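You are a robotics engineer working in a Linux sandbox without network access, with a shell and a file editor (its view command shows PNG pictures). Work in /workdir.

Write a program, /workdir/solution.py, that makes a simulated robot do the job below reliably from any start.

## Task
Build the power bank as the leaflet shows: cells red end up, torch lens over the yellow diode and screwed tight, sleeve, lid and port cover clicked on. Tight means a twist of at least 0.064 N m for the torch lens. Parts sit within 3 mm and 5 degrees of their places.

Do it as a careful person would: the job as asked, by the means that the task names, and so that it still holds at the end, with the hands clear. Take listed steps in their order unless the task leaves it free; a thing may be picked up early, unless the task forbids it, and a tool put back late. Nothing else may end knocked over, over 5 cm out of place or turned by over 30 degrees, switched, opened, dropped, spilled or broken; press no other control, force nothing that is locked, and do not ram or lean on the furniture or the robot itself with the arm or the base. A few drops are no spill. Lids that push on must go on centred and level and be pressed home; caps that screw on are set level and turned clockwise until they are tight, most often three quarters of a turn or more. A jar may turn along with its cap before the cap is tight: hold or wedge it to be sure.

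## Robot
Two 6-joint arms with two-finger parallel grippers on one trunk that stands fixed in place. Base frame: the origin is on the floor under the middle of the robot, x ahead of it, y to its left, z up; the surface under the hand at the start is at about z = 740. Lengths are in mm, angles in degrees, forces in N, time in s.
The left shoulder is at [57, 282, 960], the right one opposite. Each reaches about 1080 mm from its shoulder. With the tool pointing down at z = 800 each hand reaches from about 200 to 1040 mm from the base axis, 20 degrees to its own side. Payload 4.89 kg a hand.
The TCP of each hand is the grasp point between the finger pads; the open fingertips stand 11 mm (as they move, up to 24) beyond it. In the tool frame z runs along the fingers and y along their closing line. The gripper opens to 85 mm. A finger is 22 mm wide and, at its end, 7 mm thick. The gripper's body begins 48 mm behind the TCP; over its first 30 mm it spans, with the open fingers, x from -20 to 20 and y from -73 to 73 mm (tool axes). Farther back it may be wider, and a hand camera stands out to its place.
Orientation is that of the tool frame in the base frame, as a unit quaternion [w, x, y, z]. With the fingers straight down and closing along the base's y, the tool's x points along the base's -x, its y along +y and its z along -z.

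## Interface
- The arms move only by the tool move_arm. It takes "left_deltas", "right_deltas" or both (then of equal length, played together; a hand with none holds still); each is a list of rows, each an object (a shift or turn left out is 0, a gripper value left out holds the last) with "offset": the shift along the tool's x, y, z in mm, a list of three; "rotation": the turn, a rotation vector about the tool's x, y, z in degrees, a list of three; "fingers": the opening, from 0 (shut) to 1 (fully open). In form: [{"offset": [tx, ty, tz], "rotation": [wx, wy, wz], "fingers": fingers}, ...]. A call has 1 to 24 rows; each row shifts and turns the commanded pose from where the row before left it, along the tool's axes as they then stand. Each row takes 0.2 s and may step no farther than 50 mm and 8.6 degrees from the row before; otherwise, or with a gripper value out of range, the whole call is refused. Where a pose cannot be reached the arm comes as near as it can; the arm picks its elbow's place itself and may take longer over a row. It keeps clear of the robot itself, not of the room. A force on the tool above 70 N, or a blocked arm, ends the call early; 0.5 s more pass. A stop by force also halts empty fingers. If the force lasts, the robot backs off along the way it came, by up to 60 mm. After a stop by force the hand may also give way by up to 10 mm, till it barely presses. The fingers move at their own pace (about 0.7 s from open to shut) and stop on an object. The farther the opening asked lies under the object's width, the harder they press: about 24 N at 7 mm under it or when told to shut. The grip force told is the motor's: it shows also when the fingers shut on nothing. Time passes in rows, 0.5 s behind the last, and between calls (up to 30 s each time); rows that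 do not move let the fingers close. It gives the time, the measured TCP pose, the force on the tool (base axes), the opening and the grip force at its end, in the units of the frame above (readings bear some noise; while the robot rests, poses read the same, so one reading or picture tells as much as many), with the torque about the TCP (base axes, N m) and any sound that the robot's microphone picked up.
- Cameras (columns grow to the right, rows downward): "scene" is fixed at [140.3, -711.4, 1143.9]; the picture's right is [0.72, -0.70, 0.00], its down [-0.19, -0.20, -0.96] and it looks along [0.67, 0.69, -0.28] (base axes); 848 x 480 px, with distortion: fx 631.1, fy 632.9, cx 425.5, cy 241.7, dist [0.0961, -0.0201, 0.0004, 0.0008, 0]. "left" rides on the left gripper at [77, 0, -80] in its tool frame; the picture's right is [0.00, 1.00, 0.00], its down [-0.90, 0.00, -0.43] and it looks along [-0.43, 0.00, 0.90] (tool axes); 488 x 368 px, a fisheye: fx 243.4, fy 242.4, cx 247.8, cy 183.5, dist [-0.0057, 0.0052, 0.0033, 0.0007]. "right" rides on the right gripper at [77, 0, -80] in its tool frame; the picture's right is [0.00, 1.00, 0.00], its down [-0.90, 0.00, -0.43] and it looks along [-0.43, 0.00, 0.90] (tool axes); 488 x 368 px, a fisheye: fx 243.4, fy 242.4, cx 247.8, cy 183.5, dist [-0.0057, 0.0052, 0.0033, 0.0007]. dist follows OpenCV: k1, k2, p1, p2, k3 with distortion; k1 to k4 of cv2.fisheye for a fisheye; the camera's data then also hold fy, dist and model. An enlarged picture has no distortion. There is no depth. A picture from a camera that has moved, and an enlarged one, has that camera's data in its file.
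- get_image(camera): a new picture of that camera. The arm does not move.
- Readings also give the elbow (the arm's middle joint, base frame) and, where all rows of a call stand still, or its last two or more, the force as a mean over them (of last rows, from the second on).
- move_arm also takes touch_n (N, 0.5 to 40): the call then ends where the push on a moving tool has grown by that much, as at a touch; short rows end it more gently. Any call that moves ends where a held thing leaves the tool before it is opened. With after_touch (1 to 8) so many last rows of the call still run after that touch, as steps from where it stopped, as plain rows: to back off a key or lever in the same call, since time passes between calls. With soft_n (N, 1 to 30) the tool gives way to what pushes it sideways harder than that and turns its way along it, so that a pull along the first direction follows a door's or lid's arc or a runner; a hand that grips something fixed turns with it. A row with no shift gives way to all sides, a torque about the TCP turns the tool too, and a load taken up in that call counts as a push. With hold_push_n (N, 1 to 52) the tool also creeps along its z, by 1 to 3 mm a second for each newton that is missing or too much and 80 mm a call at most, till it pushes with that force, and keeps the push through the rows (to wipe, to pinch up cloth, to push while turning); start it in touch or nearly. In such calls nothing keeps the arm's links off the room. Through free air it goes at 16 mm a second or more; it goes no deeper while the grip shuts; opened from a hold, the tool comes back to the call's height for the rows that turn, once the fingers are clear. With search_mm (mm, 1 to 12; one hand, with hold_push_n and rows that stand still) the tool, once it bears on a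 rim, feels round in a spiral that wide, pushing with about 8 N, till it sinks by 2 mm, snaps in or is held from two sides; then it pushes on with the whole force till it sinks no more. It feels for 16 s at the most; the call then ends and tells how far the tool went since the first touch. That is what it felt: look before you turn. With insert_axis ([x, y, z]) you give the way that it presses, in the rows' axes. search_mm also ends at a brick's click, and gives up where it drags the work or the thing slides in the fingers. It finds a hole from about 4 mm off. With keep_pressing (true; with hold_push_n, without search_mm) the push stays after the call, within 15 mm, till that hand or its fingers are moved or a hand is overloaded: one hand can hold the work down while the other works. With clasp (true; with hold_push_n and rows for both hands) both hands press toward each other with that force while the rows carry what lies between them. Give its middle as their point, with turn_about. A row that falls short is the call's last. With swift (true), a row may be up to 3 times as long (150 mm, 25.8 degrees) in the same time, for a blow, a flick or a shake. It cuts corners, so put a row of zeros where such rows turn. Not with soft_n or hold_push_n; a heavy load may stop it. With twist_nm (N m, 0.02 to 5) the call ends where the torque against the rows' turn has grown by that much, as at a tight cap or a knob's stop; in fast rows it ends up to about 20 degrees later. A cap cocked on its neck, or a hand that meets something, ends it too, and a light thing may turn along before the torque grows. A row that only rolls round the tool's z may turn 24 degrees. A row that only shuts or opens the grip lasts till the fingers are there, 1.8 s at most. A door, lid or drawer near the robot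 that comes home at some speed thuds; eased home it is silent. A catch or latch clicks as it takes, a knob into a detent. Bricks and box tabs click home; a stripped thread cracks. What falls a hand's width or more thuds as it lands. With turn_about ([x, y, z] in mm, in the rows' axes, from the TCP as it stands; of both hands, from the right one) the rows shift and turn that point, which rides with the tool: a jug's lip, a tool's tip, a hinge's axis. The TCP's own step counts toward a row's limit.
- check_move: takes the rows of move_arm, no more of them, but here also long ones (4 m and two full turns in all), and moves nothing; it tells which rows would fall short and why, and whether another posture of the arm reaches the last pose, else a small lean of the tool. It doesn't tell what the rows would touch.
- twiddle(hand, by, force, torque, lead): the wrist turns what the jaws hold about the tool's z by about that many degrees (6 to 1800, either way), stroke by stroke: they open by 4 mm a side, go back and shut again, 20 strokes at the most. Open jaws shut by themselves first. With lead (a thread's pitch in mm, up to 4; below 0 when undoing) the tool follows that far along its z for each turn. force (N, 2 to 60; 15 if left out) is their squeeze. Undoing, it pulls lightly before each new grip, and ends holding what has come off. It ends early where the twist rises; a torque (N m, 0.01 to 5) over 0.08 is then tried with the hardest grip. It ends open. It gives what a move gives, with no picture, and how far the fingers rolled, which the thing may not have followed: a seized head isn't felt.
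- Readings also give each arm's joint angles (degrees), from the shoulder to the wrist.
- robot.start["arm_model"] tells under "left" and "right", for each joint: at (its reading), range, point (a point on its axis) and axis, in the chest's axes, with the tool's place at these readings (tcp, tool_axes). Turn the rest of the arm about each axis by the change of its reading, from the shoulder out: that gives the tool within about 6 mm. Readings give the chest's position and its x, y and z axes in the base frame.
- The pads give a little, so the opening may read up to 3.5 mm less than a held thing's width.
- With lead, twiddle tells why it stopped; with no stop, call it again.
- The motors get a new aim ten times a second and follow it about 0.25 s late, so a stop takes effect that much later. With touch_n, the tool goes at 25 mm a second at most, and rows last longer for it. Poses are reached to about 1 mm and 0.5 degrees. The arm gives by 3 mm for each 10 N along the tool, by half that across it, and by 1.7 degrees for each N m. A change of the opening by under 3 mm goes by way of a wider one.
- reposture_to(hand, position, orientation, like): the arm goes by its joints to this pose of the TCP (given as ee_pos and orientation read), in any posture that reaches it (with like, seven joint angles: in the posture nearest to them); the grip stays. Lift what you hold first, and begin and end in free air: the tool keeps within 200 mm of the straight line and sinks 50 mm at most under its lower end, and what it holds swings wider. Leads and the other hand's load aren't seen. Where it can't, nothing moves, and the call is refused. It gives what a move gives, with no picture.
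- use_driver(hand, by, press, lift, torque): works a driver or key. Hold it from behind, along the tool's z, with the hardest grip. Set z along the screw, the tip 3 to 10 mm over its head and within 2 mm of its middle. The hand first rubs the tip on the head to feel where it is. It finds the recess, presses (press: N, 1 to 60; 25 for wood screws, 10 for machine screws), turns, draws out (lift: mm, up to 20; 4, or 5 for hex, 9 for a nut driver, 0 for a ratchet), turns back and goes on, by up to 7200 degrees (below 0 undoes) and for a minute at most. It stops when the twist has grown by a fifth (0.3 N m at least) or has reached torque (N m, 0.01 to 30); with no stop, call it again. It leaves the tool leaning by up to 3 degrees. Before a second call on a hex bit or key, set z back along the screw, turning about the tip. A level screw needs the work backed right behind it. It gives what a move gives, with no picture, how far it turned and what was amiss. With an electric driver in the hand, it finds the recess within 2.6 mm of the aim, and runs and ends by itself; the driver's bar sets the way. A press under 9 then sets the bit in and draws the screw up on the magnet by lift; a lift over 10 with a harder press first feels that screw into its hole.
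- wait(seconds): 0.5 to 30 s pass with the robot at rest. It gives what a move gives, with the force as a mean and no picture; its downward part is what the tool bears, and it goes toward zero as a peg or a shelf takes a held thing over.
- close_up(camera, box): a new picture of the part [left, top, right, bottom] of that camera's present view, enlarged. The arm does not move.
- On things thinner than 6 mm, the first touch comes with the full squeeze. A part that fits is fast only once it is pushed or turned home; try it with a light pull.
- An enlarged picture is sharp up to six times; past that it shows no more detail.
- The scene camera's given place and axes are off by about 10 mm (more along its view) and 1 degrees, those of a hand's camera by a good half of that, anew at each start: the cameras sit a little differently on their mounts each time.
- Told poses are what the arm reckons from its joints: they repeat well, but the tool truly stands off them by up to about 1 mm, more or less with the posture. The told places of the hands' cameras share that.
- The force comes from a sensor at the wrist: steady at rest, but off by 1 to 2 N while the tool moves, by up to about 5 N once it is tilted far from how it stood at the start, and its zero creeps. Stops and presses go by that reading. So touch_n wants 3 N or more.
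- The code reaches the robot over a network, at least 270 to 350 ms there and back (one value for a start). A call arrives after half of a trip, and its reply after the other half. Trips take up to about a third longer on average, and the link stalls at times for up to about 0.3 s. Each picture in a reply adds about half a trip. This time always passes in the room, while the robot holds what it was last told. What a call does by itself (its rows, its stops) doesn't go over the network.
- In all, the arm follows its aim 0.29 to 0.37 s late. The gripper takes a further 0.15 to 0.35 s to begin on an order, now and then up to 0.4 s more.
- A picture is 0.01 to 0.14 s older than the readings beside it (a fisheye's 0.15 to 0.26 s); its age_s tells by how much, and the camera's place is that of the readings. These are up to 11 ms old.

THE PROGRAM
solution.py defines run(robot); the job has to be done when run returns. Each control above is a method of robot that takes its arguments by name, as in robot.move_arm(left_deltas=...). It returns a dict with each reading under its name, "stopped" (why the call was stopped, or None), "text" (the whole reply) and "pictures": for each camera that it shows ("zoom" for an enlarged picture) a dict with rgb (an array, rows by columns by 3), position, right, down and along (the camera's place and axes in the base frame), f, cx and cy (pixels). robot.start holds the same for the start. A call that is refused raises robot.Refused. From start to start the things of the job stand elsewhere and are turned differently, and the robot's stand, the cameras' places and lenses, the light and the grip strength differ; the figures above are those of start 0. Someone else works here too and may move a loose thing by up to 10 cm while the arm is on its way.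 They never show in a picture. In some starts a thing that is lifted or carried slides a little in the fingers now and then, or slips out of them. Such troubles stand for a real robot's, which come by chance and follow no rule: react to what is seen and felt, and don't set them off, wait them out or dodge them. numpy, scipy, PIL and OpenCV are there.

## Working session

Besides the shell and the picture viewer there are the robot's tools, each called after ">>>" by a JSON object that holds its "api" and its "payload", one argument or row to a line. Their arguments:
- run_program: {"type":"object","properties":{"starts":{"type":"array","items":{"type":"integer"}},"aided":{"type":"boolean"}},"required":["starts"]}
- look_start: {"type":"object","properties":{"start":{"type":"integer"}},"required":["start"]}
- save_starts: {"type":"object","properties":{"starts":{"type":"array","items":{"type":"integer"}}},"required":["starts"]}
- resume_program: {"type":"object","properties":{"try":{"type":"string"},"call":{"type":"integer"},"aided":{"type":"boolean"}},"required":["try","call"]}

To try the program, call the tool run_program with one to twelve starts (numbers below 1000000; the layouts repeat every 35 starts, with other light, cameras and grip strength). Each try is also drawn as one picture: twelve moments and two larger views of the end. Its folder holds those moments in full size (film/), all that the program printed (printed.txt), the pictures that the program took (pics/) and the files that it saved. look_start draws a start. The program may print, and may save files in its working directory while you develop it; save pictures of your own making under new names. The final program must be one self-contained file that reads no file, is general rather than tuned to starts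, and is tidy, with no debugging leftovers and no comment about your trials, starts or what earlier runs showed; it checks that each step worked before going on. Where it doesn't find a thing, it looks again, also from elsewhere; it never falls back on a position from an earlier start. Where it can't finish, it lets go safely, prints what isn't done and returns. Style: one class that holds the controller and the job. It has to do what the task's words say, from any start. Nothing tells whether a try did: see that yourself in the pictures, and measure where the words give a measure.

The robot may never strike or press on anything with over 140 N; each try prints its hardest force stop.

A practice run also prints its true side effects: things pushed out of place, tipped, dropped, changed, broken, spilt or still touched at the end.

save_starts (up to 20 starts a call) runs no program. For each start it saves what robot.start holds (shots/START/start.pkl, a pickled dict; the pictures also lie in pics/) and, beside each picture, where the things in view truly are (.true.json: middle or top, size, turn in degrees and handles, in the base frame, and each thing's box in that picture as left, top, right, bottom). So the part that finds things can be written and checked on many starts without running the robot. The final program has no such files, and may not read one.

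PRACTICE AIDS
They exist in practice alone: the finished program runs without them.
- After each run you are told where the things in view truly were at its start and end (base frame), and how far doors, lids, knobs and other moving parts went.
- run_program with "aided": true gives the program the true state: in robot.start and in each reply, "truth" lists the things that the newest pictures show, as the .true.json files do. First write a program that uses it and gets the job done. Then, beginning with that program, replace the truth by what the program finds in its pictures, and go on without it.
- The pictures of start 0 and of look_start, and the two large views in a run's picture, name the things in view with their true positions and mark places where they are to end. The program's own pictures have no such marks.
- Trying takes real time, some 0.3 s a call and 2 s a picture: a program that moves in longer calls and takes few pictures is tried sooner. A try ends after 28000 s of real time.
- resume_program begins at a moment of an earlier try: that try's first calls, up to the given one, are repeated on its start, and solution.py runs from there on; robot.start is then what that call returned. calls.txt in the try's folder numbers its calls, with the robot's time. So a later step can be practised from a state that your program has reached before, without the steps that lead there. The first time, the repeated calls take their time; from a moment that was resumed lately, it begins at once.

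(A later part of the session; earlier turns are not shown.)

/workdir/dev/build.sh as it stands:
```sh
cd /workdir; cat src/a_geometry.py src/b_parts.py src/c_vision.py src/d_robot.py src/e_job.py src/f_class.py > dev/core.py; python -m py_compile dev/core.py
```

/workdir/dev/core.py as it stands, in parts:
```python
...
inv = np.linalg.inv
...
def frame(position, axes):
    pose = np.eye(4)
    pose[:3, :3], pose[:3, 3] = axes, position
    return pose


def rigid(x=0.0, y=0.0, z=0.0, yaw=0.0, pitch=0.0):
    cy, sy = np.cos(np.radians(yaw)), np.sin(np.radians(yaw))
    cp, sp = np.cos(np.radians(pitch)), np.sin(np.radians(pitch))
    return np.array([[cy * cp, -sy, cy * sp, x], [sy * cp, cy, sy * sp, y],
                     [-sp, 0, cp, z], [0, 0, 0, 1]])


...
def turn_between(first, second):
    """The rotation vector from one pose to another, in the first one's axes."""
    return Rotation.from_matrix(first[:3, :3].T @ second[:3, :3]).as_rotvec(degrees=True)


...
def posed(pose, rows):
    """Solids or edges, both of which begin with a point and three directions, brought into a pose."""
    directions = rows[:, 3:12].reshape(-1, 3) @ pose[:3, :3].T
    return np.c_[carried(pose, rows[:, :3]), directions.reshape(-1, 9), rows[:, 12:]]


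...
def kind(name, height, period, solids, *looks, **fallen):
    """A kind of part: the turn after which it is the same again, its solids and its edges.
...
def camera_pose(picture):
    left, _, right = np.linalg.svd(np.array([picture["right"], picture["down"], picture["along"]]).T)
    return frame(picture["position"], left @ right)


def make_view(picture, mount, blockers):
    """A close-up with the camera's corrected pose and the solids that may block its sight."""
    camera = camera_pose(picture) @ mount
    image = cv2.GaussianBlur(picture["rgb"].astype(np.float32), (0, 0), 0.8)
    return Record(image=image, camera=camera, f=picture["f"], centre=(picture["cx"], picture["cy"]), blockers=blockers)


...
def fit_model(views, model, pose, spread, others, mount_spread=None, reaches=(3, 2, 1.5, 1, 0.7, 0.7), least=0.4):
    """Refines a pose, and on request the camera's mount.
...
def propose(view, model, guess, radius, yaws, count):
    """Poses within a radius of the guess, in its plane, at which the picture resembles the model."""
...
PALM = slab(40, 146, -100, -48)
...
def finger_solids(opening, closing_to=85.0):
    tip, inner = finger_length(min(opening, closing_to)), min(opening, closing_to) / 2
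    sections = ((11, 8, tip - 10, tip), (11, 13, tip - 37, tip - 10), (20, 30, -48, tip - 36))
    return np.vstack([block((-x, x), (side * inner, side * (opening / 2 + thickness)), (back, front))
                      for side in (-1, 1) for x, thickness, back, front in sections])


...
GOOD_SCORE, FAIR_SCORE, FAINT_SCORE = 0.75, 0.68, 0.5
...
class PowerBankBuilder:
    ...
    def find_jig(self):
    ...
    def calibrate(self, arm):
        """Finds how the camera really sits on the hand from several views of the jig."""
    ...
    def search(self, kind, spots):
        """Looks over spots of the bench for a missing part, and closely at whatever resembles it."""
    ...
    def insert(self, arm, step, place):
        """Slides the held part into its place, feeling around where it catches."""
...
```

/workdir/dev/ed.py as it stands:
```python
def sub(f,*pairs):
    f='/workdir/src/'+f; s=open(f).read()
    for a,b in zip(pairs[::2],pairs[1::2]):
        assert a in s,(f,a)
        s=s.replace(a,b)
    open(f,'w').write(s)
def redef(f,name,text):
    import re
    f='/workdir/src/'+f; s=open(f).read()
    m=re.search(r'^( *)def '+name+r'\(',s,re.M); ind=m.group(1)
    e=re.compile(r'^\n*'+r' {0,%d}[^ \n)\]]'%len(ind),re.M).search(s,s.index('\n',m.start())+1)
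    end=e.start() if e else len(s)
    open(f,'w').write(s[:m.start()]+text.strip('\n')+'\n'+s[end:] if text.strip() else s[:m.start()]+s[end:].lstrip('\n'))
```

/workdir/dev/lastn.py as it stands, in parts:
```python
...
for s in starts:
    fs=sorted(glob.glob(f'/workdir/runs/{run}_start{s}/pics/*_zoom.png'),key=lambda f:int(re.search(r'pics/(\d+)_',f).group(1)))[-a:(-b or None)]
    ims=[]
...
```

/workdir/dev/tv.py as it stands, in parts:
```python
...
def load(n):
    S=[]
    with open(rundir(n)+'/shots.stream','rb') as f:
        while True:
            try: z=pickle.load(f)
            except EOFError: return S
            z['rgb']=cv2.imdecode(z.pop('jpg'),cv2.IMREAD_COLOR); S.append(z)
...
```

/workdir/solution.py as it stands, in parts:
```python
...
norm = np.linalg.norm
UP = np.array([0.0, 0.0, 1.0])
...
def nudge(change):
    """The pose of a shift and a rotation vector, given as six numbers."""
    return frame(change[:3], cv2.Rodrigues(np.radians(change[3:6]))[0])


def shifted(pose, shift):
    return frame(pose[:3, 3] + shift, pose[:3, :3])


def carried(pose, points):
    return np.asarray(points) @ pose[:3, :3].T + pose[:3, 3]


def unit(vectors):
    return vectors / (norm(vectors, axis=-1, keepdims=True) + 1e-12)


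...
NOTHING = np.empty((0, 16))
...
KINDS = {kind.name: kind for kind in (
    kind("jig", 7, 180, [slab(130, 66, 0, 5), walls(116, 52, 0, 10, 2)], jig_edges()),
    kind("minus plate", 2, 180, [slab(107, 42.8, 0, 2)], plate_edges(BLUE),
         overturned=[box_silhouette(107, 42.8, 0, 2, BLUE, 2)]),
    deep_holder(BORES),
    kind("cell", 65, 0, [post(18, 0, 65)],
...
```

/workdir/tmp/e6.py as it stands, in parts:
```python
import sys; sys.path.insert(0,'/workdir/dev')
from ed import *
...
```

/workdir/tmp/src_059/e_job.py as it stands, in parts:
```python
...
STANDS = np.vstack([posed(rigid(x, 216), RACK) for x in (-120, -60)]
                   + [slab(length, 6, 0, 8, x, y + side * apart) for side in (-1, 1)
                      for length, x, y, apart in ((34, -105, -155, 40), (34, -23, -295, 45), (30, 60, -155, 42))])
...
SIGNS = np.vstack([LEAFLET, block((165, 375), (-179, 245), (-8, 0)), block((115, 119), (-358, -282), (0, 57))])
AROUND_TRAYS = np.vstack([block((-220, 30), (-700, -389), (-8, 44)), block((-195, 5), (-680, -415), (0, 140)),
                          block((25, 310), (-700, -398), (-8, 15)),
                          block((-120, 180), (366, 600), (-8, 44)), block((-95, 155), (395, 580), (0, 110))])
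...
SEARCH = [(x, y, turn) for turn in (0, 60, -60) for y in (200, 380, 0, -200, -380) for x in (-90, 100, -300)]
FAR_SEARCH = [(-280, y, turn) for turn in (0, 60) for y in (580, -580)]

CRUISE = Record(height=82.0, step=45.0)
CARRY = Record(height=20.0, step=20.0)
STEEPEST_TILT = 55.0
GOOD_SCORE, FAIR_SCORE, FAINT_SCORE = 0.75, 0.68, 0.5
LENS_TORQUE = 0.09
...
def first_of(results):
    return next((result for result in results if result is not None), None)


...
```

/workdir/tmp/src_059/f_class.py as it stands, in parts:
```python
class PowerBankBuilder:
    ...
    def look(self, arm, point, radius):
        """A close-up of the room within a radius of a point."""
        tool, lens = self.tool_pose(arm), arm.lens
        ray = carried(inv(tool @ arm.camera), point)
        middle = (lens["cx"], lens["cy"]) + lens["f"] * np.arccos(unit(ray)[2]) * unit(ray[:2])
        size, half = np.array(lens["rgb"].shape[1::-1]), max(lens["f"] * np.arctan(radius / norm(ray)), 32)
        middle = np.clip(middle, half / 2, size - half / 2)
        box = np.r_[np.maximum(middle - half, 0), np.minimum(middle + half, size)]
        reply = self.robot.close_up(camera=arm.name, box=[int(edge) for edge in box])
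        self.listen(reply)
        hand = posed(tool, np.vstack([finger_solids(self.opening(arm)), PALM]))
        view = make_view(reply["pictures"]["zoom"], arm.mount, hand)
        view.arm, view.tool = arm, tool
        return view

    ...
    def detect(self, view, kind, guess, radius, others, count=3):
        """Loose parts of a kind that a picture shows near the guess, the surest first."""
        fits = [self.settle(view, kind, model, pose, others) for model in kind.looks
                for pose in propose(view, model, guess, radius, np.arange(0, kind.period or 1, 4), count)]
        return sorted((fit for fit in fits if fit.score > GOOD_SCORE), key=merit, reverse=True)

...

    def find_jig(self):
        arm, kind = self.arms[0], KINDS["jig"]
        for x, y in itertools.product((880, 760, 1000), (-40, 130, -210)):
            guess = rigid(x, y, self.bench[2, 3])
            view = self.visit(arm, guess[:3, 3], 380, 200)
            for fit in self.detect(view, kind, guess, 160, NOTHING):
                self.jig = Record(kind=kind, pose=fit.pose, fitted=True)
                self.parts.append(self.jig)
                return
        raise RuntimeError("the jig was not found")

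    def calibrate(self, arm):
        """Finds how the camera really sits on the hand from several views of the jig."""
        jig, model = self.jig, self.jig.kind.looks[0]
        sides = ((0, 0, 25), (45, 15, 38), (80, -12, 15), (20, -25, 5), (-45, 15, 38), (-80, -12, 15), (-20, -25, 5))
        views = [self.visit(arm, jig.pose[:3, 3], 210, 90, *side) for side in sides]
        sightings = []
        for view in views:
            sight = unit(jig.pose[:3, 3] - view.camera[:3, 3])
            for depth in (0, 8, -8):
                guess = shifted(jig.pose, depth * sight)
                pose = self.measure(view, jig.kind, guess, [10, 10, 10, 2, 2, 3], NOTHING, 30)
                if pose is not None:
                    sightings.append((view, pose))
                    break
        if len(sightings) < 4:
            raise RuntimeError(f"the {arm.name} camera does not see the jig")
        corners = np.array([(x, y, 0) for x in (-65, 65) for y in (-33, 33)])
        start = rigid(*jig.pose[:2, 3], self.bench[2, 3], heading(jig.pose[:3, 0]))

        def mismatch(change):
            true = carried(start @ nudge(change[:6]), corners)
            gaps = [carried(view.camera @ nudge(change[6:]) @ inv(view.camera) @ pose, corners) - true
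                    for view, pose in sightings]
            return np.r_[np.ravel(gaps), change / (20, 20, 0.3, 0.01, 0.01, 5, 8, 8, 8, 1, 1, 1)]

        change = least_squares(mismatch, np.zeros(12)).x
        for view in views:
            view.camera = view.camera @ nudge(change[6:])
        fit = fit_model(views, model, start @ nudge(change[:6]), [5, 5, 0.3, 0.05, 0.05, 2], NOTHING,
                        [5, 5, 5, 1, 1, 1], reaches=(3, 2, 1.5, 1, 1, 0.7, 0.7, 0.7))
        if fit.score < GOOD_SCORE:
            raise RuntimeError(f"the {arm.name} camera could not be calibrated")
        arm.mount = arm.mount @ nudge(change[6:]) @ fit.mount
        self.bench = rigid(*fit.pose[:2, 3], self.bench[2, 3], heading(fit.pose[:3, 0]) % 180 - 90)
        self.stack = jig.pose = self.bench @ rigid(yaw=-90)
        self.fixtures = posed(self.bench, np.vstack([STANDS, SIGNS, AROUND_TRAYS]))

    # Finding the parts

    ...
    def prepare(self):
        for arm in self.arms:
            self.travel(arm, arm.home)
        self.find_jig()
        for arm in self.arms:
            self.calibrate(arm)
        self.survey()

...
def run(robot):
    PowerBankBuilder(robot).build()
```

```bash
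cd /workdir; cat dev/iv.py | head -70; cat runs/061_start226/pics/028_zoom.json; echo; cat runs/061_start226/pics/000_left.json; echo; sed -n '/def jig/,/^def /p' src/b_parts.py; ls dev
```

```text
"""offline examine: python dev/iv.py 33/0:29,34 33/17 [draw] [given]"""
from sv import *
def stream(run,name):
    R=[]
    with open(rundir(run)+f'/{name}.stream','rb') as f:
        while True:
            try: R.append(pickle.load(f))
            except EOFError: return R
def draw2(view,model,pose,rgb,others=NONE):
    seen=find_edges(view,model,pose,1,others); im=np.ascontiguousarray(rgb[...,::-1])
    ok=seen.found&(abs(seen.offsets)<seen.plays+0.6*seen.pixel)
    for u,v,o in zip(pixels(view,seen.points),seen.visible,ok):
        if abs(u).max()<5000: cv2.circle(im,tuple(int(a) for a in u*16),28,(255,255,0) if o else (255,0,255) if v else (128,128,128),-1,cv2.LINE_AA,4)
    return im
def crop(im,view,kind,pose,k=1.5):
    c=pixels(view,middle_of(kind,pose)); r=int(k*size_of(kind)*view.f/norm(view.camera[:3,3]-pose[:3,3]))
    return cv2.getRectSubPix(im,(2*r,2*r),tuple(map(float,c)))
def cases(args):
    for a in args:
        if not a[0].isdigit(): continue
        run,_,sel=a.partition(':'); S=load(run); b=builder(run)
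        for first,name,before,bench,others,result in stream(run,'inspects'):
            if sel and str(first) not in sel.split(',') and name.split()[-1] not in sel.split(','): continue
            b.bench=bench; b.parts=[Record(kind=KINDS[n],pose=p) for n,p in others]
            yield run,first,b,Record(kind=KINDS[name],pose=before,model=None),[view_of(z) for z in S[first:first+5]],S[first:first+5],result
if __name__=='__main__':
    ims=[]
    for run,first,b,part,V,Z,result in cases(sys.argv[1:]):
        t=time.time(); k=part.kind
        f=max((fit_freely(V,k,m,part.pose,b.things(part),(4,3,2,1.5,1,1)) for m in k.models),key=lambda f:f.merit) if 'given' in sys.argv else b.examine(V,part)
        print(run,first,k.name,f and f"mid {middle_of(k,f.pose)} yaw {heading(f.pose[:3,0]):.0f} tilt {slant(f.pose[:3,2]):.0f} sc {f.score:.2f} vis {f.visible:.2f} {f.model.tilts}",'| was',None if result is None else f'{middle_of(k,result)} tilt {slant(result[:3,2]):.0f}',f'{time.time()-t:.0f}s',flush=True)
        if f and 'draw' in sys.argv: ims+=[label(crop(draw2(v,f.model,f.pose,z['rgb'],b.things(part)),v,k,f.pose,1.5 if size_of(k)<40 else 1.1),str(first),300) for v,z in zip(V,Z)]
    if ims: grid(ims,5)
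{"position": [769.8, -18.8, 938.4], "right": [0.5153, 0.8571, 0.0032], "down": [0.773, -0.4663, 0.4302], "along": [0.3703, -0.2192, -0.9027], "f": 590.9, "cx": 215.9, "cy": 53.3, "age_s": 0.216}
{"position": [457.5, 170.7, 1067.5], "right": [-0.0016, 1.0, 0.001], "down": [0.9028, 0.0011, 0.43], "along": [0.43, 0.0016, -0.9028], "f": 243.4, "cx": 247.8, "cy": 183.5, "fy": 242.4, "dist": [-0.0057, 0.0052, 0.0033, 0.0007], "model": "fisheye", "age_s": 0.226}
def jig_edges():
    blocks = outline(129.3, 64.75, 2.4, 6.6, RED, corner=1.5, spacing=2, radius=1)
    return [blocks[(abs(blocks[:, 0]) > 42) & (abs(blocks[:, 1]) > 14)]]


def cell_top(x=0.0, y=0.0, play=0.3):
__pycache__
build.sh
core.py
cv.py
drops.py
ed.py
exp_head.py
fv.py
gl.py
gl.sh
gv.py
gv2.py
iv.py
lastn.py
lastzoom.py
lay.py
log.sh
mode.py
mode_drops.py
mode_drops2.py
mode_drops3.py
mode_droptest.py
mode_flat.py
mode_flip.py
mode_pops.py
mode_stats.py
ph.py
resume.txt
sh.py
starts.json
sv.py
t1.py
t2.py
t3.py
t4.py
t5.py
tp.py
tv.py
which.py
wrap.py
wrapper_solution.py
```

```bash
cd /workdir; cat dev/sv.py | head -60; cat src/d_robot.py | head -80; cat dev/ed.py
```

```text
"""offline survey + planner on logged runs: python dev/sv.py 28/22 ..."""
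from tv import *
import re
def builder(run):
    d=rundir(run)
    if not os.path.exists(d+'/states'):
        m=re.findall(r'bench \[(.*?)\] yaw (\S+)',open(d+'/log.txt').read())[-1]; b=PowerBankBuilder.__new__(PowerBankBuilder); b.bench=rigid(*map(float,m[0].split()),float(m[1]))
        b.arms=[]; b.stack=b.bench@rigid(yaw=-90); b.jig=Record(kind=KINDS['jig'],pose=b.stack,fitted=True); b.parts=[b.jig]; b.failed_grips=[]; b.fixtures=posed(b.bench,np.vstack([STANDS,SIGNS,AROUND_TRAYS])); return b
    first=min(glob.glob(d+'/states/*.pkl'),key=lambda f:int(os.path.basename(f)[:-4]))
    b=PowerBankBuilder.__new__(PowerBankBuilder); vars(b).update(pickle.load(open(first,'rb')))
    b.jig.kind=KINDS['jig']; b.parts=[b.jig]; b.failed_grips=[]; b.fixtures=posed(b.bench,np.vstack([STANDS,SIGNS,AROUND_TRAYS])); return b
def truth_of(S):
    T={}
    for z in S:
        t=z['truth'] or []
        for x in (t if isinstance(t,list) else t.get('things',[])): T[(x['name'],tuple(x['centre']))]=x
    return list(T.values())
NAMES={'cell':'battery cell','deep holder':'deep cell','shallow holder':'shallow cell','sleeve':'case sleeve','lid':'top lid','jig':'bottom s'}
def dry(b):
    for step in STEPS:
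        kind=KINDS[step.name]; loose=sorted([p for p in b.parts if p.kind is kind and not p.fitted],key=lambda p:norm(p.pose[:3,3]-b.stack[:3,3]))
        if not loose: print('  none',step.name); continue
        t=time.time(); p=next(filter(None,(b.plan(q,same_poses(kind,b.stack@step.offset),True) for q in loose)),None); part=p.part if p else loose[0]
        if not p:
            p=next(filter(None,(b.plan(q,pl,False) for pl in b.places_aside(kind) for q in loose)),None)
            print('  relay',step.name,part.pose[:3,3],f'{time.time()-t:.1f}s',p and f"{p.arm.name} cost {p.cost:.1f} grasp {p.grasp.tool[:3,3]} z {p.grasp.tool[:3,2]} open {p.grasp.opening}")
            if p:
                part=p.part; part.pose=p.place@inv(p.grasp.tool)
                if not b.plan(part,same_poses(kind,b.stack@step.offset),True): print('  STILL NONE')
        elif p.cost>36: print('  costly',step.name,f"{p.arm.name} cost {p.cost:.1f} grasp {p.grasp.tool[:3,3]} z {p.grasp.tool[:3,2]} open {p.grasp.opening}")
        part.pose=b.stack@step.offset; part.fitted=True
if __name__=='__main__':
  for run in sys.argv[1:]:
    b=builder(run); S=[z for z in load(run) if 'survey' in z['who']][:8]; V=[view_of(z) for z in S]; T=truth_of(S)
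    for v,(x,y) in zip(V,[s[:2] for s in SURVEYS[0]]): v.middle=b.bench@rigid(x,y)
    t=time.time(); b.add_sightings(V); print('==',run,f'{time.time()-t:.0f}s','missing',[n for n in GRIPS if b.missing(n)])
    for p in b.parts[1:]:
        c=carried(p.pose,p.kind.height/2*UP); m=[x for x in T if NAMES.get(p.kind.name,p.kind.name) in x['name']]
        e=min([norm((c-x['centre'])[:2]) for x in m],default=None)
        if e is None or e>2: print('  ',p.kind.name,desc(p.pose),'err',e)
    dry(b)
# The hand and the arm

WRIST_TO_TCP, WRIST_LINK, SIDE_OFFSET, FULL_STRETCH = 242.0, 100.0, 134.0, 817.0
PALM = slab(40, 146, -100, -48)
HAND_BODY = np.vstack([PALM, post(76, -150, -88), block((-54, -20), (-20, 20), (-115, -72)),
                       block((38, 101), (-15, 15), (-112, -74)), post(92, -295, -150)])


def finger_length(opening):
    """How far the fingertips stand beyond the TCP."""
    return np.interp(opening, [0, 18, 36, 46, 60, 85], [24.1, 24.4, 23.2, 21.7, 19.1, 11.1])


def finger_solids(opening, closing_to=85.0):
    tip, inner = finger_length(min(opening, closing_to)), min(opening, closing_to) / 2
    sections = ((11, 8, tip - 10, tip), (11, 13, tip - 37, tip - 10), (20, 30, -48, tip - 36))
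    return np.vstack([block((-x, x), (side * inner, side * (opening / 2 + thickness)), (back, front))
                      for side in (-1, 1) for x, thickness, back, front in sections])


def hand_solids(opening, closing_to=85.0):
    return np.vstack([finger_solids(opening, closing_to), HAND_BODY])


def posture(arm, pose):
    """The stretch that is left, the turn of the last joint and the wrist's height over the shoulder."""
    wrist = pose[:3, 3] - WRIST_TO_TCP * pose[:3, 2] - arm.base
    azimuth = np.arctan2(wrist[1], wrist[0]) + arm.side * np.arcsin(SIDE_OFFSET / np.hypot(wrist[0], wrist[1]))
    outward = np.array([np.cos(azimuth), np.sin(azimuth), 0])
    link = unit((pose[:3, 2] @ outward) * UP - pose[2, 2] * outward)
    joint = wrist - WRIST_LINK * link
    return Record(slack=FULL_STRETCH - np.hypot(joint @ outward, joint[2]), outward=outward,
                  roll=np.degrees(np.arctan2(-pose[:3, 1] @ link, -pose[:3, 0] @ link)), height=min(wrist[2], joint[2]))


def within_reach(arm, pose, slack=4.0):
    """The pose, drawn towards the shoulder as far as the arm needs."""
    for _ in range(5):
        joints = posture(arm, pose)
        if joints.slack > slack - 0.1:
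            break
        pose = shifted(pose, (joints.slack - slack) * joints.outward)
    return pose


def between(arm, start, end, spacing):
    """Poses from start to end that keep the last joint within its range."""
    rolls = np.array([posture(arm, start).roll, posture(arm, end).roll])
    first, last = start @ rigid(yaw=rolls[0]), end @ rigid(yaw=rolls[1])
    shift, turn = end[:3, 3] - start[:3, 3], turn_between(first, last)
    count = 1 + int(max(norm(shift) / spacing, (norm(turn) + abs(rolls[1] - rolls[0])) / 8))
    return [shifted(first, t * shift) @ nudge(np.r_[0, 0, 0, t * turn]) @ rigid(yaw=-rolls @ (1 - t, t))
            for t in np.linspace(0, 1, count + 1)]


def column(arm, pose, rise):
    """Poses that lead from above down to a pose, without moving along the fingers' closing line."""
    way = unit(UP - pose[2, 1] * pose[:3, 1])
    return [within_reach(arm, shifted(pose, way * height), 2)
            for height in np.linspace(rise, 0, 2 + int(max(rise, 0) / 25))]


def rows_through(start, route, step):
    """The rows of move_arm for a route of poses and finger openings, and the pose after each row."""
    rows, reached = [], []
    for end in route:
        if np.isscalar(end):
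            rows.append({"fingers": min(end / 85, 1.0)})
            reached.append(start)
            continue
        shift, turn = end[:3, 3] - start[:3, 3], turn_between(start, end)
        count = 1 + int(max(norm(shift) / (step + 0.01), norm(turn) / 8.4))
        for k in range(count):
            before, after = (shifted(start, shift * t) @ nudge(np.r_[0, 0, 0, turn * t])
                             for t in (k / count, (k + 1) / count))
            rows.append({"offset": (shift @ before[:3, :3] / count).tolist(), "rotation": (turn / count).tolist()})
            reached.append(after)
        start = end
    return rows, reached

def sub(f,*pairs):
    f='/workdir/src/'+f; s=open(f).read()
    for a,b in zip(pairs[::2],pairs[1::2]):
        assert a in s,(f,a)
        s=s.replace(a,b)
    open(f,'w').write(s)
def redef(f,name,text):
    import re
    f='/workdir/src/'+f; s=open(f).read()
    m=re.search(r'^( *)def '+name+r'\(',s,re.M); ind=m.group(1)
    e=re.compile(r'^\n*'+r' {0,%d}[^ \n)\]]'%len(ind),re.M).search(s,s.index('\n',m.start())+1)
    end=e.start() if e else len(s)
    open(f,'w').write(s[:m.start()]+text.strip('\n')+'\n'+s[end:] if text.strip() else s[:m.start()]+s[end:].lstrip('\n'))
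```

```bash
cd /workdir; cat > dev/cal.py <<'EOF'
"""offline calibration replay: python dev/cal.py 061_start226 ... [v]"""
import sys,glob,re,json,time,cv2,numpy as np
sys.path.insert(0,'/workdir/dev')
from core import *
np.set_printoptions(precision=2,suppress=True,linewidth=160)
CAM=frame([77,0,-80],np.array([[0,1,0],[-0.9028,0,-0.43],[-0.43,0,0.9028]]).T)
def zooms(run,n):
    fs=sorted(glob.glob(f'/workdir/runs/{run}/pics/*_zoom.png'),key=lambda f:int(re.search(r'pics/(\d+)_',f).group(1)))[:n]
    out=[]
    for f in fs:
        p=json.load(open(f[:-4]+'.json')); p['rgb']=cv2.imread(f)[...,::-1].copy(); out.append(p)
    return out
class Replay(PowerBankBuilder):
    def __init__(s,run,verbose=False):
        s.Z=zooms(run,15); s.bench=rigid(z=748); s.parts=[]; s.verbose=verbose; s.views=[]
        s.arms=[Record(name=n,mount=np.eye(4)) for n in('right','left')]
    def visit(s,arm,*a):
        p=s.Z.pop(0); tool=camera_pose(p)@inv(CAM)
        v=make_view(p,arm.mount,posed(tool,np.vstack([finger_solids(85),PALM]))); v.arm,v.tool,v.rgb=arm,tool,p['rgb']; s.views.append(v); return v
    def measure(s,view,kind,guess,spread,others,radius=6,least=0.4,needed=GOOD_SCORE):
        r=super().measure(view,kind,guess,spread,others,radius,least,needed)
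        s.log.append((id(view),r is not None))
        if s.verbose:
            for model in kind.looks:
                for pose in [guess,*propose(view,model,guess,radius,(-4,0,4),1)]:
                    f=fit_model([view],model,pose,np.array(spread,float),others,least=least)
                    print('    view',[id(v) for v in s.views].index(id(view)),'start',(inv(guess)@pose)[:3,3],'fit',(inv(s.jig.pose)@f.pose)[:3,3],turn_between(s.jig.pose,f.pose),f'sc {f.score:.2f} vis {f.visible:.2f}')
        return r
def one(run,verbose=False):
    b=Replay(run,verbose); b.log=[]; out=run
    try:
        b.find_jig()
        for arm in b.arms:
            b.log=[]
            try: b.calibrate(arm)
            finally: out+=f' | {arm.name} seen {sum(ok for _,ok in b.log)} tries {len(b.log)}'
            out+=f' mount {arm.mount[:3,3]} {turn_between(np.eye(4),arm.mount)} bench {b.bench[:2,3]}'
    except (RuntimeError,IndexError) as e: out+=f' FAIL {e}'
    return out
if __name__=='__main__':
    from multiprocessing import Pool
    runs=[a for a in sys.argv[1:] if a!='v']
    if 'v' in sys.argv:
        for r in runs: print(one(r,True))
    else:
        with Pool() as p:
            for o in p.imap(one,runs): print(o,flush=True)
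EOF
nproc; cd dev; OMP_NUM_THREADS=1 python cal.py 061_start226 v
```

```text
2
    view 1 start [0. 0. 0.] fit [ 1.77 -0.02  2.53] [ 0.33  0.37 -0.08] sc 1.00 vis 1.00
    view 1 start [ 1.5 -1.5  0. ] fit [ 1.77 -0.04  2.49] [ 0.32  0.33 -0.07] sc 1.00 vis 1.00
    view 2 start [0. 0. 0.] fit [-1.72 -1.82  2.61] [0.24 0.42 0.13] sc 1.00 vis 1.00
    view 2 start [-1.5 -3.   0. ] fit [-1.73 -1.84  2.59] [0.25 0.4  0.13] sc 1.00 vis 1.00
    view 3 start [0. 0. 0.] fit [-0.12  0.    0.88] [-0.32 -0.05 -0.  ] sc 0.38 vis 1.00
    view 3 start [ 0.  -4.5  0. ] fit [-0.47 -3.92  2.03] [-0.31  0.62 -0.06] sc 1.00 vis 1.00
    view 4 start [0. 0. 0.] fit [ 2.12 -1.85  2.11] [ 0.32  0.63 -0.23] sc 0.97 vis 1.00
    view 4 start [ 3. -3.  0.] fit [ 2.12 -1.84  2.11] [ 0.31  0.65 -0.23] sc 0.97 vis 1.00
    view 5 start [0. 0. 0.] fit [-1.96  0.17  2.09] [-0.23 -0.36  0.11] sc 0.46 vis 0.83
    view 5 start [ 4.5 -1.5  0. ] fit [5.23 0.7  3.11] [ 0.34 -0.54  0.25] sc 1.00 vis 0.79
    view 6 start [0. 0. 0.] fit [-2.23 -0.    0.22] [ 0.   -0.01  0.  ] sc 0.04 vis 1.00
    view 6 start [ 6.  -4.5  0. ] fit [ 5.77 -3.53  1.3 ] [ 0.68 -0.49 -0.17] sc 1.00 vis 1.00
    view 7 start [0. 0. 0.] fit [ 3.28 -1.64  1.78] [ 0.4   0.08 -0.16] sc 1.00 vis 1.00
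    view 7 start [ 3. -3.  0.] fit [ 3.28 -1.63  1.79] [ 0.38  0.08 -0.16] sc 1.00 vis 1.00
    view 8 start [0. 0. 0.] fit [  4.16   9.36 -11.96] [-2.74  0.05  0.33] sc 0.32 vis 1.00
    view 8 start [-9.  9.  0.] fit [-8.62  3.69  5.89] [0.97 0.44 0.56] sc 0.64 vis 0.87
    view 8 start [0. 0. 0.] fit [  6.33  11.17 -14.37] [-1.91  0.11  0.35] sc 0.33 vis 1.00
    view 8 start [-10.5   0.    0. ] fit [ -8.35  11.72 -15.1 ] [-1.45  0.31  0.46] sc 0.39 vis 0.99
    view 8 start [ 0. -0.  0.] fit [-0.16 -4.63  5.41] [-0.13  0.05  0.48] sc 0.17 vis 1.00
    view 8 start [0. 9. 0.] fit [-2.52  1.54  8.5 ] [-0.25  0.27  0.43] sc 0.73 vis 0.97
    view 9 start [0. 0. 0.] fit [-0.82  0.    0.19] [0.01 0.   0.08] sc 0.07 vis 0.25
    view 9 start [-6. 18.  0.] fit [-7.92 15.86 -1.38] [0.15 0.35 0.05] sc 0.62 vis 0.25
    view 9 start [0. 0. 0.] fit [ 1.05  3.43 -5.79] [0.01 0.02 0.  ] sc 0.03 vis 0.25
    view 9 start [-10.5  21.    0. ] fit [-10.03  22.55  -9.14] [-0.22  0.39  0.23] sc 0.62 vis 0.26
    view 9 start [0. 0. 0.] fit [ 0.46 -5.51  5.5 ] [ 0.   -0.01  0.03] sc 0.03 vis 0.25
    view 9 start [-6.  16.5  0. ] fit [-6.23 10.34  5.08] [0.11 0.28 0.14] sc 0.59 vis 0.24
    view 10 start [0. 0. 0.] fit [ 1.61 -2.45  4.87] [ 1.42 -1.03 -0.31] sc 0.72 vis 1.00
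    view 10 start [12.   1.5  0. ] fit [ 9.06 -5.02  8.47] [-0.36 -0.19  0.34] sc 0.72 vis 1.00
    view 10 start [0. 0. 0.] fit [ 2.36 -3.11  5.82] [ 0.97 -0.72 -0.09] sc 0.71 vis 1.00
    view 10 start [-3. -6.  0.] fit [ -9.86   4.88 -16.87] [-0.9   0.52  0.74] sc 0.38 vis 1.00
    view 10 start [0. 0. 0.] fit [-2.23 -0.86  1.54] [ 5.61 -4.35 -3.24] sc 0.66 vis 1.00
    view 10 start [4.5 1.5 0. ] fit [ 2.37 -3.16  5.87] [ 0.94 -0.76 -0.11] sc 0.71 vis 1.00
    view 11 start [0. 0. 0.] fit [-1.17 -0.    1.01] [-0.02 -0.    0.44] sc 0.14 vis 1.00
    view 11 start [-0.  -7.5  0. ] fit [ -4.61 -12.65   7.94] [-0.75 -0.3   0.18] sc 0.75 vis 1.00
    view 11 start [0. 0. 0.] fit [ 2.28  3.95 -6.18] [-0.1  -0.03  0.46] sc 0.13 vis 1.00
    view 11 start [ 1.5 -6.   0. ] fit [ 3.92 -0.9  -8.49] [1.08 0.93 1.09] sc 0.51 vis 1.00
    view 11 start [0. 0. 0.] fit [-2.55 -5.41  1.13] [-2.13 -3.29 -0.42] sc 0.42 vis 1.00
    view 11 start [-4.5 -9.   0. ] fit [ -6.07 -15.37  11.28] [-0.1  -0.06  0.35] sc 1.00 vis 1.00
    view 12 start [0. 0. 0.] fit [0. 0. 0.] [0. 0. 0.] sc 0.00 vis 0.42
    view 12 start [13.5 12.   0. ] fit [13.5 12.   0. ] [0. 0. 0.] sc 0.00 vis 0.13
    view 12 start [-0.  0.  0.] fit [ 3.88  3.74 -5.91] [0. 0. 0.] sc 0.00 vis 0.38
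    view 12 start [16.5 12.   0. ] fit [20.38 15.74 -5.91] [0. 0. 0.] sc 0.00 vis 0.09
    view 12 start [0. 0. 0.] fit [-3.88 -3.74  5.91] [0. 0. 0.] sc 0.00 vis 0.42
    view 12 start [10.5 18.   0. ] fit [ 6.62 14.26  5.91] [0. 0. 0.] sc 0.00 vis 0.11
    view 13 start [0. 0. 0.] fit [-1.4   0.    3.68] [-0.14 -0.32  0.33] sc 0.14 vis 1.00
    view 13 start [0. 0. 0.] fit [ 1.51  1.51 -7.34] [-0.1  -0.04  0.4 ] sc 0.08 vis 1.00
    view 13 start [-9.   7.5  0. ] fit [ -2.6   12.26 -18.11] [-0.79 -0.29  0.15] sc 0.45 vis 1.00
    view 13 start [0. 0. 0.] fit [-2.49  1.44  5.98] [0.08 0.94 0.49] sc 0.21 vis 1.00
    view 13 start [-1.5 13.5  0. ] fit [-10.49   9.27  13.54] [0.25 0.69 0.49] sc 1.00 vis 1.00
    view 14 start [0. 0. 0.] fit [ 0.   -0.92 -0.51] [-0.01 -0.03  0.13] sc 0.17 vis 1.00
    view 14 start [-4.5 -3.   0. ] fit [-14.73  -7.17  10.77] [-0.52  0.2   0.36] sc 0.99 vis 1.00
061_start226 | right seen 7 tries 7 mount [-1.54  3.45 -2.79] [-0.66  0.27 -0.17] bench [914.9  -94.23] | left seen 3 tries 19 FAIL the left camera does not see the jig
```

```bash
cd /workdir/dev; time OMP_NUM_THREADS=1 python cal.py $(cd ../runs; ls -d 059_* 060_* 061_*) | sed 's/ bench \[[^]]*\]//g' | cut -c1-220
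```

```text
059_start200 | right seen 7 tries 7 mount [-0.89  4.49  1.81] [0.04 0.16 0.24] | left seen 6 tries 11 mount [-0.64 -1.05  8.67] [ 0.01 -0.48  0.02]
059_start201 | right seen 7 tries 7 mount [-6.47  7.19 -0.57] [ 0.05  0.37 -0.03] | left seen 7 tries 7 mount [-4.39 -0.38 -5.53] [-0.24  0.05  0.24]
059_start202 | right seen 7 tries 7 mount [-4.21 -6.04 15.71] [ 0.09 -0.11 -0.03] | left seen 5 tries 12 mount [ 0.61  0.29 -8.99] [ 0.18 -0.36 -0.07]
059_start203 | right seen 7 tries 7 mount [-5.03 -1.31  6.22] [-0.24 -0.18  0.18] | left seen 7 tries 7 mount [ 3.78  2.1  -3.12] [-0.16 -0.15  0.08]
059_start204 | right seen 7 tries 7 mount [-1.17 -0.43 -3.23] [-0.79 -0.37 -0.19] | left seen 7 tries 17 mount [-2.73 -6.01 15.74] [0.18 0.38 0.08]
059_start205 | right seen 7 tries 7 mount [-7.72  1.88  2.88] [0.05 0.15 0.11] | left seen 7 tries 7 mount [-6.01 -1.31  8.7 ] [0.14 0.16 0.2 ]
059_start206 | right seen 7 tries 7 mount [-2.75  4.29 -8.25] [-0.12  0.67 -0.69] | left seen 5 tries 11 mount [-9.14  1.75 -5.03] [ 0.46 -0.13  0.59]
059_start207 | right seen 7 tries 7 mount [ -2.08  -1.29 -11.31] [-0.29  0.73  0.68] | left seen 7 tries 7 mount [ 1.44 -0.56  3.83] [-0.63 -0.08  0.28]
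059_start208 | right seen 7 tries 7 mount [0.49 0.48 4.02] [0.46 0.34 0.02] | left seen 7 tries 7 mount [-5.38  1.68 -4.83] [-0.41 -0.37  0.37]
059_start209 | right seen 7 tries 7 mount [ 6.63 -7.55 -3.82] [-0.14  0.28 -0.08] | left seen 7 tries 7 mount [-3.76  2.62  8.42] [-0.41  0.21  0.04]
059_start210 | right seen 7 tries 7 mount [-2.5  -2.81  1.37] [ 0.23 -0.06  0.32] | left seen 7 tries 7 mount [-5.6  -1.62 -1.06] [-0.21 -0.22  0.45]
059_start211 | right seen 7 tries 7 mount [-0.51 -0.5   0.42] [0.51 0.36 0.07] | left seen 6 tries 15 mount [ 0.57 -0.45 17.13] [-0.08 -0.21  0.48]
060_start212 | right seen 7 tries 7 mount [-3.03 -0.24  4.64] [ 0.13 -0.59  0.3 ] | left seen 7 tries 8 mount [ 1.31 -1.92 -9.18] [-0.18 -0.08  0.15]
060_start213 | right seen 7 tries 7 mount [1.15 0.76 4.89] [ 0.25 -0.31  0.53] | left seen 7 tries 7 mount [3.86 1.13 7.89] [-0.49  0.46  0.63]
060_start214 | right seen 7 tries 7 mount [ 1.67  0.39 -2.08] [ 0.11  0.22 -0.01] | left seen 7 tries 7 mount [2.68 0.77 0.57] [ 0.8  -0.49 -0.07]
060_start215 | right seen 7 tries 7 mount [1.71 1.8  4.23] [ 0.25  0.38 -0.22] | left seen 7 tries 7 mount [-0.54  0.64 -4.32] [-0.41  0.52  0.44]
060_start216 | right seen 7 tries 7 mount [ 2.62 -0.69 -3.99] [ 0.23 -0.05 -0.34] | left seen 7 tries 7 mount [2.54 0.51 5.64] [-0.    0.27  0.37]
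060_start217 | right seen 7 tries 7 mount [ 1.04  0.61 -3.55] [0.13 0.18 0.29] | left seen 7 tries 7 mount [ 1.22 -3.7   7.45] [-0.02 -0.28 -0.05]
060_start218 | right seen 7 tries 7 mount [-7.33 -0.67  0.63] [0.09 0.39 0.06] | left seen 7 tries 7 mount [-6.12 -2.53 -3.62] [-0.03 -0.63  0.67]
060_start219 | right seen 7 tries 7 mount [2.   3.76 4.07] [-0.12  0.43 -0.16] | left seen 7 tries 7 mount [ 2.55 -2.56  0.13] [ 0.19 -0.05 -0.15]
060_start220 | right seen 7 tries 7 mount [-8.48 -1.21 -4.6 ] [-0.06  0.25  0.39] | left seen 5 tries 11 mount [ -2.6    6.5  -10.18] [-0.51  0.18 -0.57]
060_start221 | right seen 7 tries 7 mount [ 3.61 -0.01 -1.79] [-0.3   0.53 -0.97] | left seen 5 tries 11 mount [-2.17 -0.12  0.46] [-0.63 -0.05  0.07]
060_start222 | right seen 7 tries 7 mount [ 5.58  4.27 -4.09] [-0.62  0.06  0.55] | left seen 7 tries 7 mount [ 1.52 -1.98  3.73] [-0.37 -0.19  0.13]
060_start223 | right seen 7 tries 7 mount [-3.58 -1.68  7.31] [-0.32  0.77 -0.13] | left seen 7 tries 7 mount [ -5.09  -4.77 -11.1 ] [0.54 0.03 0.1 ]
061_start224 | right seen 7 tries 7 mount [-3.3  -7.97  3.24] [ 0.22 -0.2  -0.21] | left seen 5 tries 11 mount [-5.2   2.15  3.14] [ 0.32 -0.15  1.18]
061_start225 | right seen 7 tries 7 mount [-0.46  3.49 -0.88] [ 0.26 -0.37  0.15] | left seen 5 tries 11 mount [-0.98  1.65 -9.26] [-0.24  0.19  0.26]
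061_start226 | right seen 7 tries 7 mount [-1.54  3.45 -2.79] [-0.66  0.27 -0.17] | left seen 3 tries 19 FAIL the left camera does not see the jig
061_start227 | right seen 7 tries 7 mount [  0.29  -1.57 -12.79] [ 0.21 -0.07 -0.46] | left seen 7 tries 7 mount [-2.67 -2.2   3.64] [-0.62  0.55 -0.09]
061_start228 | right seen 7 tries 7 mount [-4.16  4.13  3.2 ] [-0.17 -0.15 -0.09] | left seen 7 tries 7 mount [ 0.3   4.09 -2.  ] [-0.76 -0.35 -0.  ]
061_start229 | right seen 7 tries 7 mount [ 0.22 -6.16  3.77] [-0.11 -0.13  0.26] | left seen 6 tries 9 mount [2.05 0.69 9.51] [-0.28 -0.39  0.34]
061_start230 | right seen 7 tries 7 mount [-3.33 -2.46  6.15] [-0.68  0.01  0.03] | left seen 7 tries 7 mount [  4.1   -2.18 -12.78] [ 0.5  -0.2   0.41]
061_start231 | right seen 7 tries 7 mount [ -6.42  -4.94 -10.31] [-0.3  -0.44  0.25] | left seen 7 tries 7 mount [ 1.04 -1.75 -8.7 ] [ 0.31 -0.49  0.37]
061_start232 | right seen 7 tries 7 mount [-4.16  0.29  0.37] [-0.25 -0.25 -0.31] | left seen 7 tries 7 mount [ 0.08 -0.17  1.95] [-0.4  -0.08  0.33]
061_start233 | right seen 7 tries 7 mount [-4.5   1.62  9.32] [-0.19  0.29 -0.05] | left seen 7 tries 7 mount [-0.37 -1.38 -5.63] [-0.25  0.14 -0.04]
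061_start234 | right seen 7 tries 7 mount [ 1.32 -2.48 -3.77] [ 0.44 -0.03 -0.41] | left seen 7 tries 7 mount [-2.09  8.23  2.68] [-0.41  0.29  0.08]
061_start235 | right seen 7 tries 7 mount [-3.82  0.57 -4.18] [ 0.19  0.03 -0.01] | left seen 6 tries 11 mount [ 4.22 -3.42  9.83] [-0.87 -0.37  0.54]
real	0m27.989s
user	0m52.081s
sys	0m0.859s
```

```bash
cd /workdir; cat > /tmp/e1.py <<'EOF'
import sys; sys.path.insert(0,'/workdir/dev')
from ed import *
redef('f_class.py','find_jig','''
    def find_jig(self):
        arm, kind = self.arms[0], KINDS["jig"]
        for x, y in itertools.product((880, 760, 1000), (-40, 130, -210)):
            guess = rigid(x, y, self.bench[2, 3])
            view = self.visit(arm, guess[:3, 3], 380, 200)
            for depth in CAMERA_DEPTHS:
                for fit in self.detect(view, kind, shifted(guess, depth * UP), 160, NOTHING):
                    self.jig = Record(kind=kind, pose=fit.pose, fitted=True)
                    self.parts.append(self.jig)
                    return
        raise RuntimeError("the jig was not found")

    def sight_jig(self, view):
        """Where the jig seems to stand to a camera that is not calibrated yet, or None."""
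        sight = unit(self.jig.pose[:3, 3] - view.camera[:3, 3])
        guesses = [shifted(self.jig.pose, depth * sight) for depth in CAMERA_DEPTHS]
        return first_of(self.measure(view, self.jig.kind, guess, [10, 10, 10, 2, 2, 3], NOTHING, 45)
                        for guess in guesses)
''')
sub('f_class.py','''    def calibrate(self, arm):
        """Finds how the camera really sits on the hand from several views of the jig."""
''','''    def calibrate(self, arm, distance):
        """Finds how the camera really sits on the hand from several views of the jig; tells whether they agree."""
''','''        views = [self.visit(arm, jig.pose[:3, 3], 210, 90, *side) for side in sides]
        sightings = []
        for view in views:
            sight = unit(jig.pose[:3, 3] - view.camera[:3, 3])
            for depth in (0, 8, -8):
                guess = shifted(jig.pose, depth * sight)
                pose = self.measure(view, jig.kind, guess, [10, 10, 10, 2, 2, 3], NOTHING, 30)
                if pose is not None:
                    sightings.append((view, pose))
                    break
        if len(sightings) < 4:
            raise RuntimeError(f"the {arm.name} camera does not see the jig")
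''','''        views = [self.visit(arm, jig.pose[:3, 3], distance, 0.45 * distance, *side) for side in sides]
        sightings = [(view, pose) for view, pose in zip(views, map(self.sight_jig, views)) if pose is not None]
        if len(sightings) < 4:
            return False
''','''        if fit.score < GOOD_SCORE:
            raise RuntimeError(f"the {arm.name} camera could not be calibrated")
''','''        if fit.score < GOOD_SCORE:
            return False
''','''        self.fixtures = posed(self.bench, np.vstack([STANDS, SIGNS, AROUND_TRAYS]))
''','''        self.fixtures = posed(self.bench, np.vstack([STANDS, SIGNS, AROUND_TRAYS]))
        return True
''','''            self.calibrate(arm)
''','''            if not any(self.calibrate(arm, distance) for distance in (210, 260, 310)):
                raise RuntimeError(f"the {arm.name} camera could not be calibrated")
''','''ray = carried(inv(tool @ arm.camera), point)''','''ray = carried(inv(tool @ arm.camera @ arm.mount), point)''')
sub('e_job.py','''FAR_SEARCH = [(-280, y, turn) for turn in (0, 60) for y in (580, -580)]
''','''FAR_SEARCH = [(-280, y, turn) for turn in (0, 60) for y in (580, -580)]

# By how much things may seem farther away than they are, as long as a camera is not calibrated

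CAMERA_DEPTHS = sorted(range(-40, 41, 8), key=abs)
''')
EOF
python /tmp/e1.py; cat dev/build.sh; sh dev/build.sh; cmp solution.py tmp/solution_059.py && echo solution unchanged
cat >> dev/cal.py <<'EOF'
EOF
python - <<'EOF'
s=open('/workdir/dev/cal.py').read()
s=s.replace("try: b.calibrate(arm)\n","try:\n                if not b.calibrate(arm,210): raise RuntimeError('calib')\n")
s=s.replace("p=s.Z.pop(0); tool=camera_pose(p)@inv(CAM)\n","p=dict(s.Z.pop(0)); tool=camera_pose(p)@inv(CAM)\n        c=camera_pose(p)@s.extra[arm.name]; p.update(position=c[:3,3],right=c[:3,0],down=c[:3,1],along=c[:3,2])\n")
s=s.replace("s.views=[]\n","s.views=[]; s.extra={'right':np.eye(4),'left':np.eye(4)}\n")
s=s.replace("if __name__=='__main__':","""def stress(run):
    b=Replay(run); b.log=[]; b.find_jig(); [b.calibrate(a,210) for a in b.arms]; out=[]
    rng=np.random.default_rng(int(run[-3:]))
    for k in range(3):
        c=Replay(run); c.log=[]; want={}
        for a in b.arms:
            want[a.name]=nudge(np.r_[rng.uniform(-16,16,2),rng.choice([-1,1])*rng.uniform(15,33),rng.uniform(-1.5,1.5,3)])
            c.extra[a.name]=a.mount@inv(want[a.name])
        o=run
        try:
            c.find_jig()
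            for a in c.arms:
                c.log=[]; ok=c.calibrate(a,210); e=inv(want[a.name])@a.mount
                o+=f' | {want[a.name][:3,3].round()} {"ok" if ok else "FAIL"} seen {sum(k for _,k in c.log)} err {norm(e[:3,3]):.2f} {norm(turn_between(np.eye(4),e)):.2f} bench {norm(c.bench[:3,3]-b.bench[:3,3]):.2f}'
        except Exception as e: o+=f' EXC {e!r} {[w[:3,3].round() for w in want.values()]}'
        out.append(o)
    return '\\n'.join(out)
if __name__=='__main__':""")
s=s.replace("runs=[a for a in sys.argv[1:] if a!='v']","runs=[a for a in sys.argv[1:] if a not in('v','s')]").replace("p.imap(one,runs)","p.imap(stress if 's' in sys.argv else one,runs)")
open('/workdir/dev/cal.py','w').write(s)
EOF
cd dev; OMP_NUM_THREADS=1 python cal.py 061_start226 059_start204 059_start211 060_start220;  time OMP_NUM_THREADS=1 python cal.py s $(cd ../runs; ls -d 059_* 060_* 061_*) > ../tmp/stress.txt; grep -c . ../tmp/stress.txt; grep -E "FAIL|EXC" ../tmp/stress.txt; head -20 ../tmp/stress.txt
```

```text
cd /workdir; cat src/a_geometry.py src/b_parts.py src/c_vision.py src/d_robot.py src/e_job.py src/f_class.py > dev/core.py; python -m py_compile dev/core.py
solution unchanged
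061_start226 | right seen 7 tries 7 mount [-1.52  3.42 -2.78] [-0.67  0.26 -0.17] bench [914.9  -94.23] | left seen 5 tries 35 mount [-3.19  1.16 19.59] [-0.28 -0.17  0.29] bench [915.5  -94.45]
059_start204 | right seen 7 tries 7 mount [-1.2  -0.45 -3.24] [-0.8  -0.36 -0.19] bench [865.43 -45.04] | left seen 7 tries 12 mount [-2.72 -6.02 15.74] [0.17 0.38 0.08] bench [865.03 -45.11]
059_start211 | right seen 7 tries 7 mount [-0.49 -0.48  0.42] [0.52 0.35 0.07] bench [864.52 -46.14] | left seen 7 tries 13 mount [ 0.59 -0.43 17.15] [-0.07 -0.21  0.47] bench [864.5  -46.08]
060_start220 | right seen 7 tries 7 mount [-8.49 -1.22 -4.6 ] [-0.06  0.25  0.39] bench [ 915.18 -144.98] | left seen 5 tries 27 mount [ -2.69   6.69 -10.26] [-0.49  0.2  -0.56] bench [ 914.23 -145.29]
108
059_start202 | [ -5.  -2. -27.] ok seen 7 err 0.14 0.01 bench 0.70 | [11. -9. 31.] FAIL seen 5 err 34.51 1.00 bench 0.70
059_start204 | [ -9. -10.  25.] ok seen 7 err 0.15 0.04 bench 0.41 | [ -0.   3. -27.] FAIL seen 7 err 27.27 1.23 bench 0.41
059_start204 | [ -2.   6. -28.] ok seen 7 err 0.13 0.03 bench 0.41 | [ -2.  16. -26.] FAIL seen 7 err 30.86 1.32 bench 0.41
059_start200 | [  5.   5. -18.] ok seen 7 err 0.06 0.02 bench 0.64 | [ -4. -14. -22.] ok seen 6 err 0.19 0.02 bench 0.03
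059_start200 | [13.  1. 18.] ok seen 7 err 0.09 0.03 bench 0.64 | [-15.  -7. -30.] ok seen 6 err 0.19 0.02 bench 0.02
059_start200 | [  8. -15.  18.] ok seen 7 err 0.03 0.01 bench 0.64 | [ 8.  8. 28.] ok seen 6 err 0.11 0.01 bench 0.01
059_start201 | [16.  1. 26.] ok seen 7 err 0.06 0.01 bench 0.44 | [  1.  12. -32.] ok seen 7 err 0.07 0.01 bench 0.01
059_start201 | [-16.   9. -17.] ok seen 7 err 0.12 0.03 bench 0.44 | [ 10. -14. -18.] ok seen 7 err 1.25 0.20 bench 0.10
059_start201 | [ 14.   9. -15.] ok seen 7 err 0.08 0.01 bench 0.44 | [ 2. -0. 22.] ok seen 6 err 0.07 0.00 bench 0.01
059_start202 | [ -5.  -2. -27.] ok seen 7 err 0.14 0.01 bench 0.70 | [11. -9. 31.] FAIL seen 5 err 34.51 1.00 bench 0.70
059_start202 | [ -5.   2. -18.] ok seen 7 err 0.07 0.01 bench 0.69 | [-12.   6. -28.] ok seen 5 err 0.46 0.04 bench 0.03
059_start202 | [-7.  1. 22.] ok seen 7 err 0.11 0.02 bench 0.69 | [ -8.  16. -25.] ok seen 5 err 0.05 0.01 bench 0.01
059_start203 | [ 9. -5. 19.] ok seen 7 err 0.15 0.03 bench 1.28 | [ -2.   7. -31.] ok seen 7 err 0.03 0.01 bench 0.00
059_start203 | [ 11.  -9. -24.] ok seen 7 err 0.38 0.02 bench 1.29 | [  8. -10.  28.] ok seen 7 err 0.06 0.02 bench 0.01
059_start203 | [-8. 15. 24.] ok seen 7 err 0.12 0.01 bench 1.28 | [  2.   6. -22.] ok seen 7 err 0.03 0.01 bench 0.00
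059_start204 | [  1.  10. -19.] ok seen 7 err 0.03 0.01 bench 0.41 | [-7. 15. 29.] ok seen 7 err 0.13 0.02 bench 0.00
059_start204 | [ -9. -10.  25.] ok seen 7 err 0.15 0.04 bench 0.41 | [ -0.   3. -27.] FAIL seen 7 err 27.27 1.23 bench 0.41
059_start204 | [ -2.   6. -28.] ok seen 7 err 0.13 0.03 bench 0.41 | [ -2.  16. -26.] FAIL seen 7 err 30.86 1.32 bench 0.41
059_start205 | [ 13.  -9. -18.] ok seen 7 err 0.19 0.01 bench 0.44 | [-13.  -4.  32.] ok seen 7 err 0.20 0.01 bench 0.01
059_start205 | [ 11.  13. -23.] ok seen 7 err 0.13 0.02 bench 0.45 | [-10.  -4.  24.] ok seen 7 err 0.23 0.02 bench 0.01
059_start205 | [ -1.  14. -15.] ok seen 7 err 0.03 0.01 bench 0.45 | [ 14.   7. -27.] ok seen 7 err 0.33 0.03 bench 0.02
059_start206 | [ 12.  -4. -21.] ok seen 7 err 0.15 0.03 bench 1.08 | [12.  4. 31.] ok seen 5 err 1.34 0.16 bench 0.11
059_start206 | [-13.  11.  30.] ok seen 7 err 0.01 0.00 bench 1.08 | [ 3.  3. 20.] ok seen 5 err 0.25 0.04 bench 0.01
real	2m37.436s
user	5m1.417s
sys	0m1.300s
```

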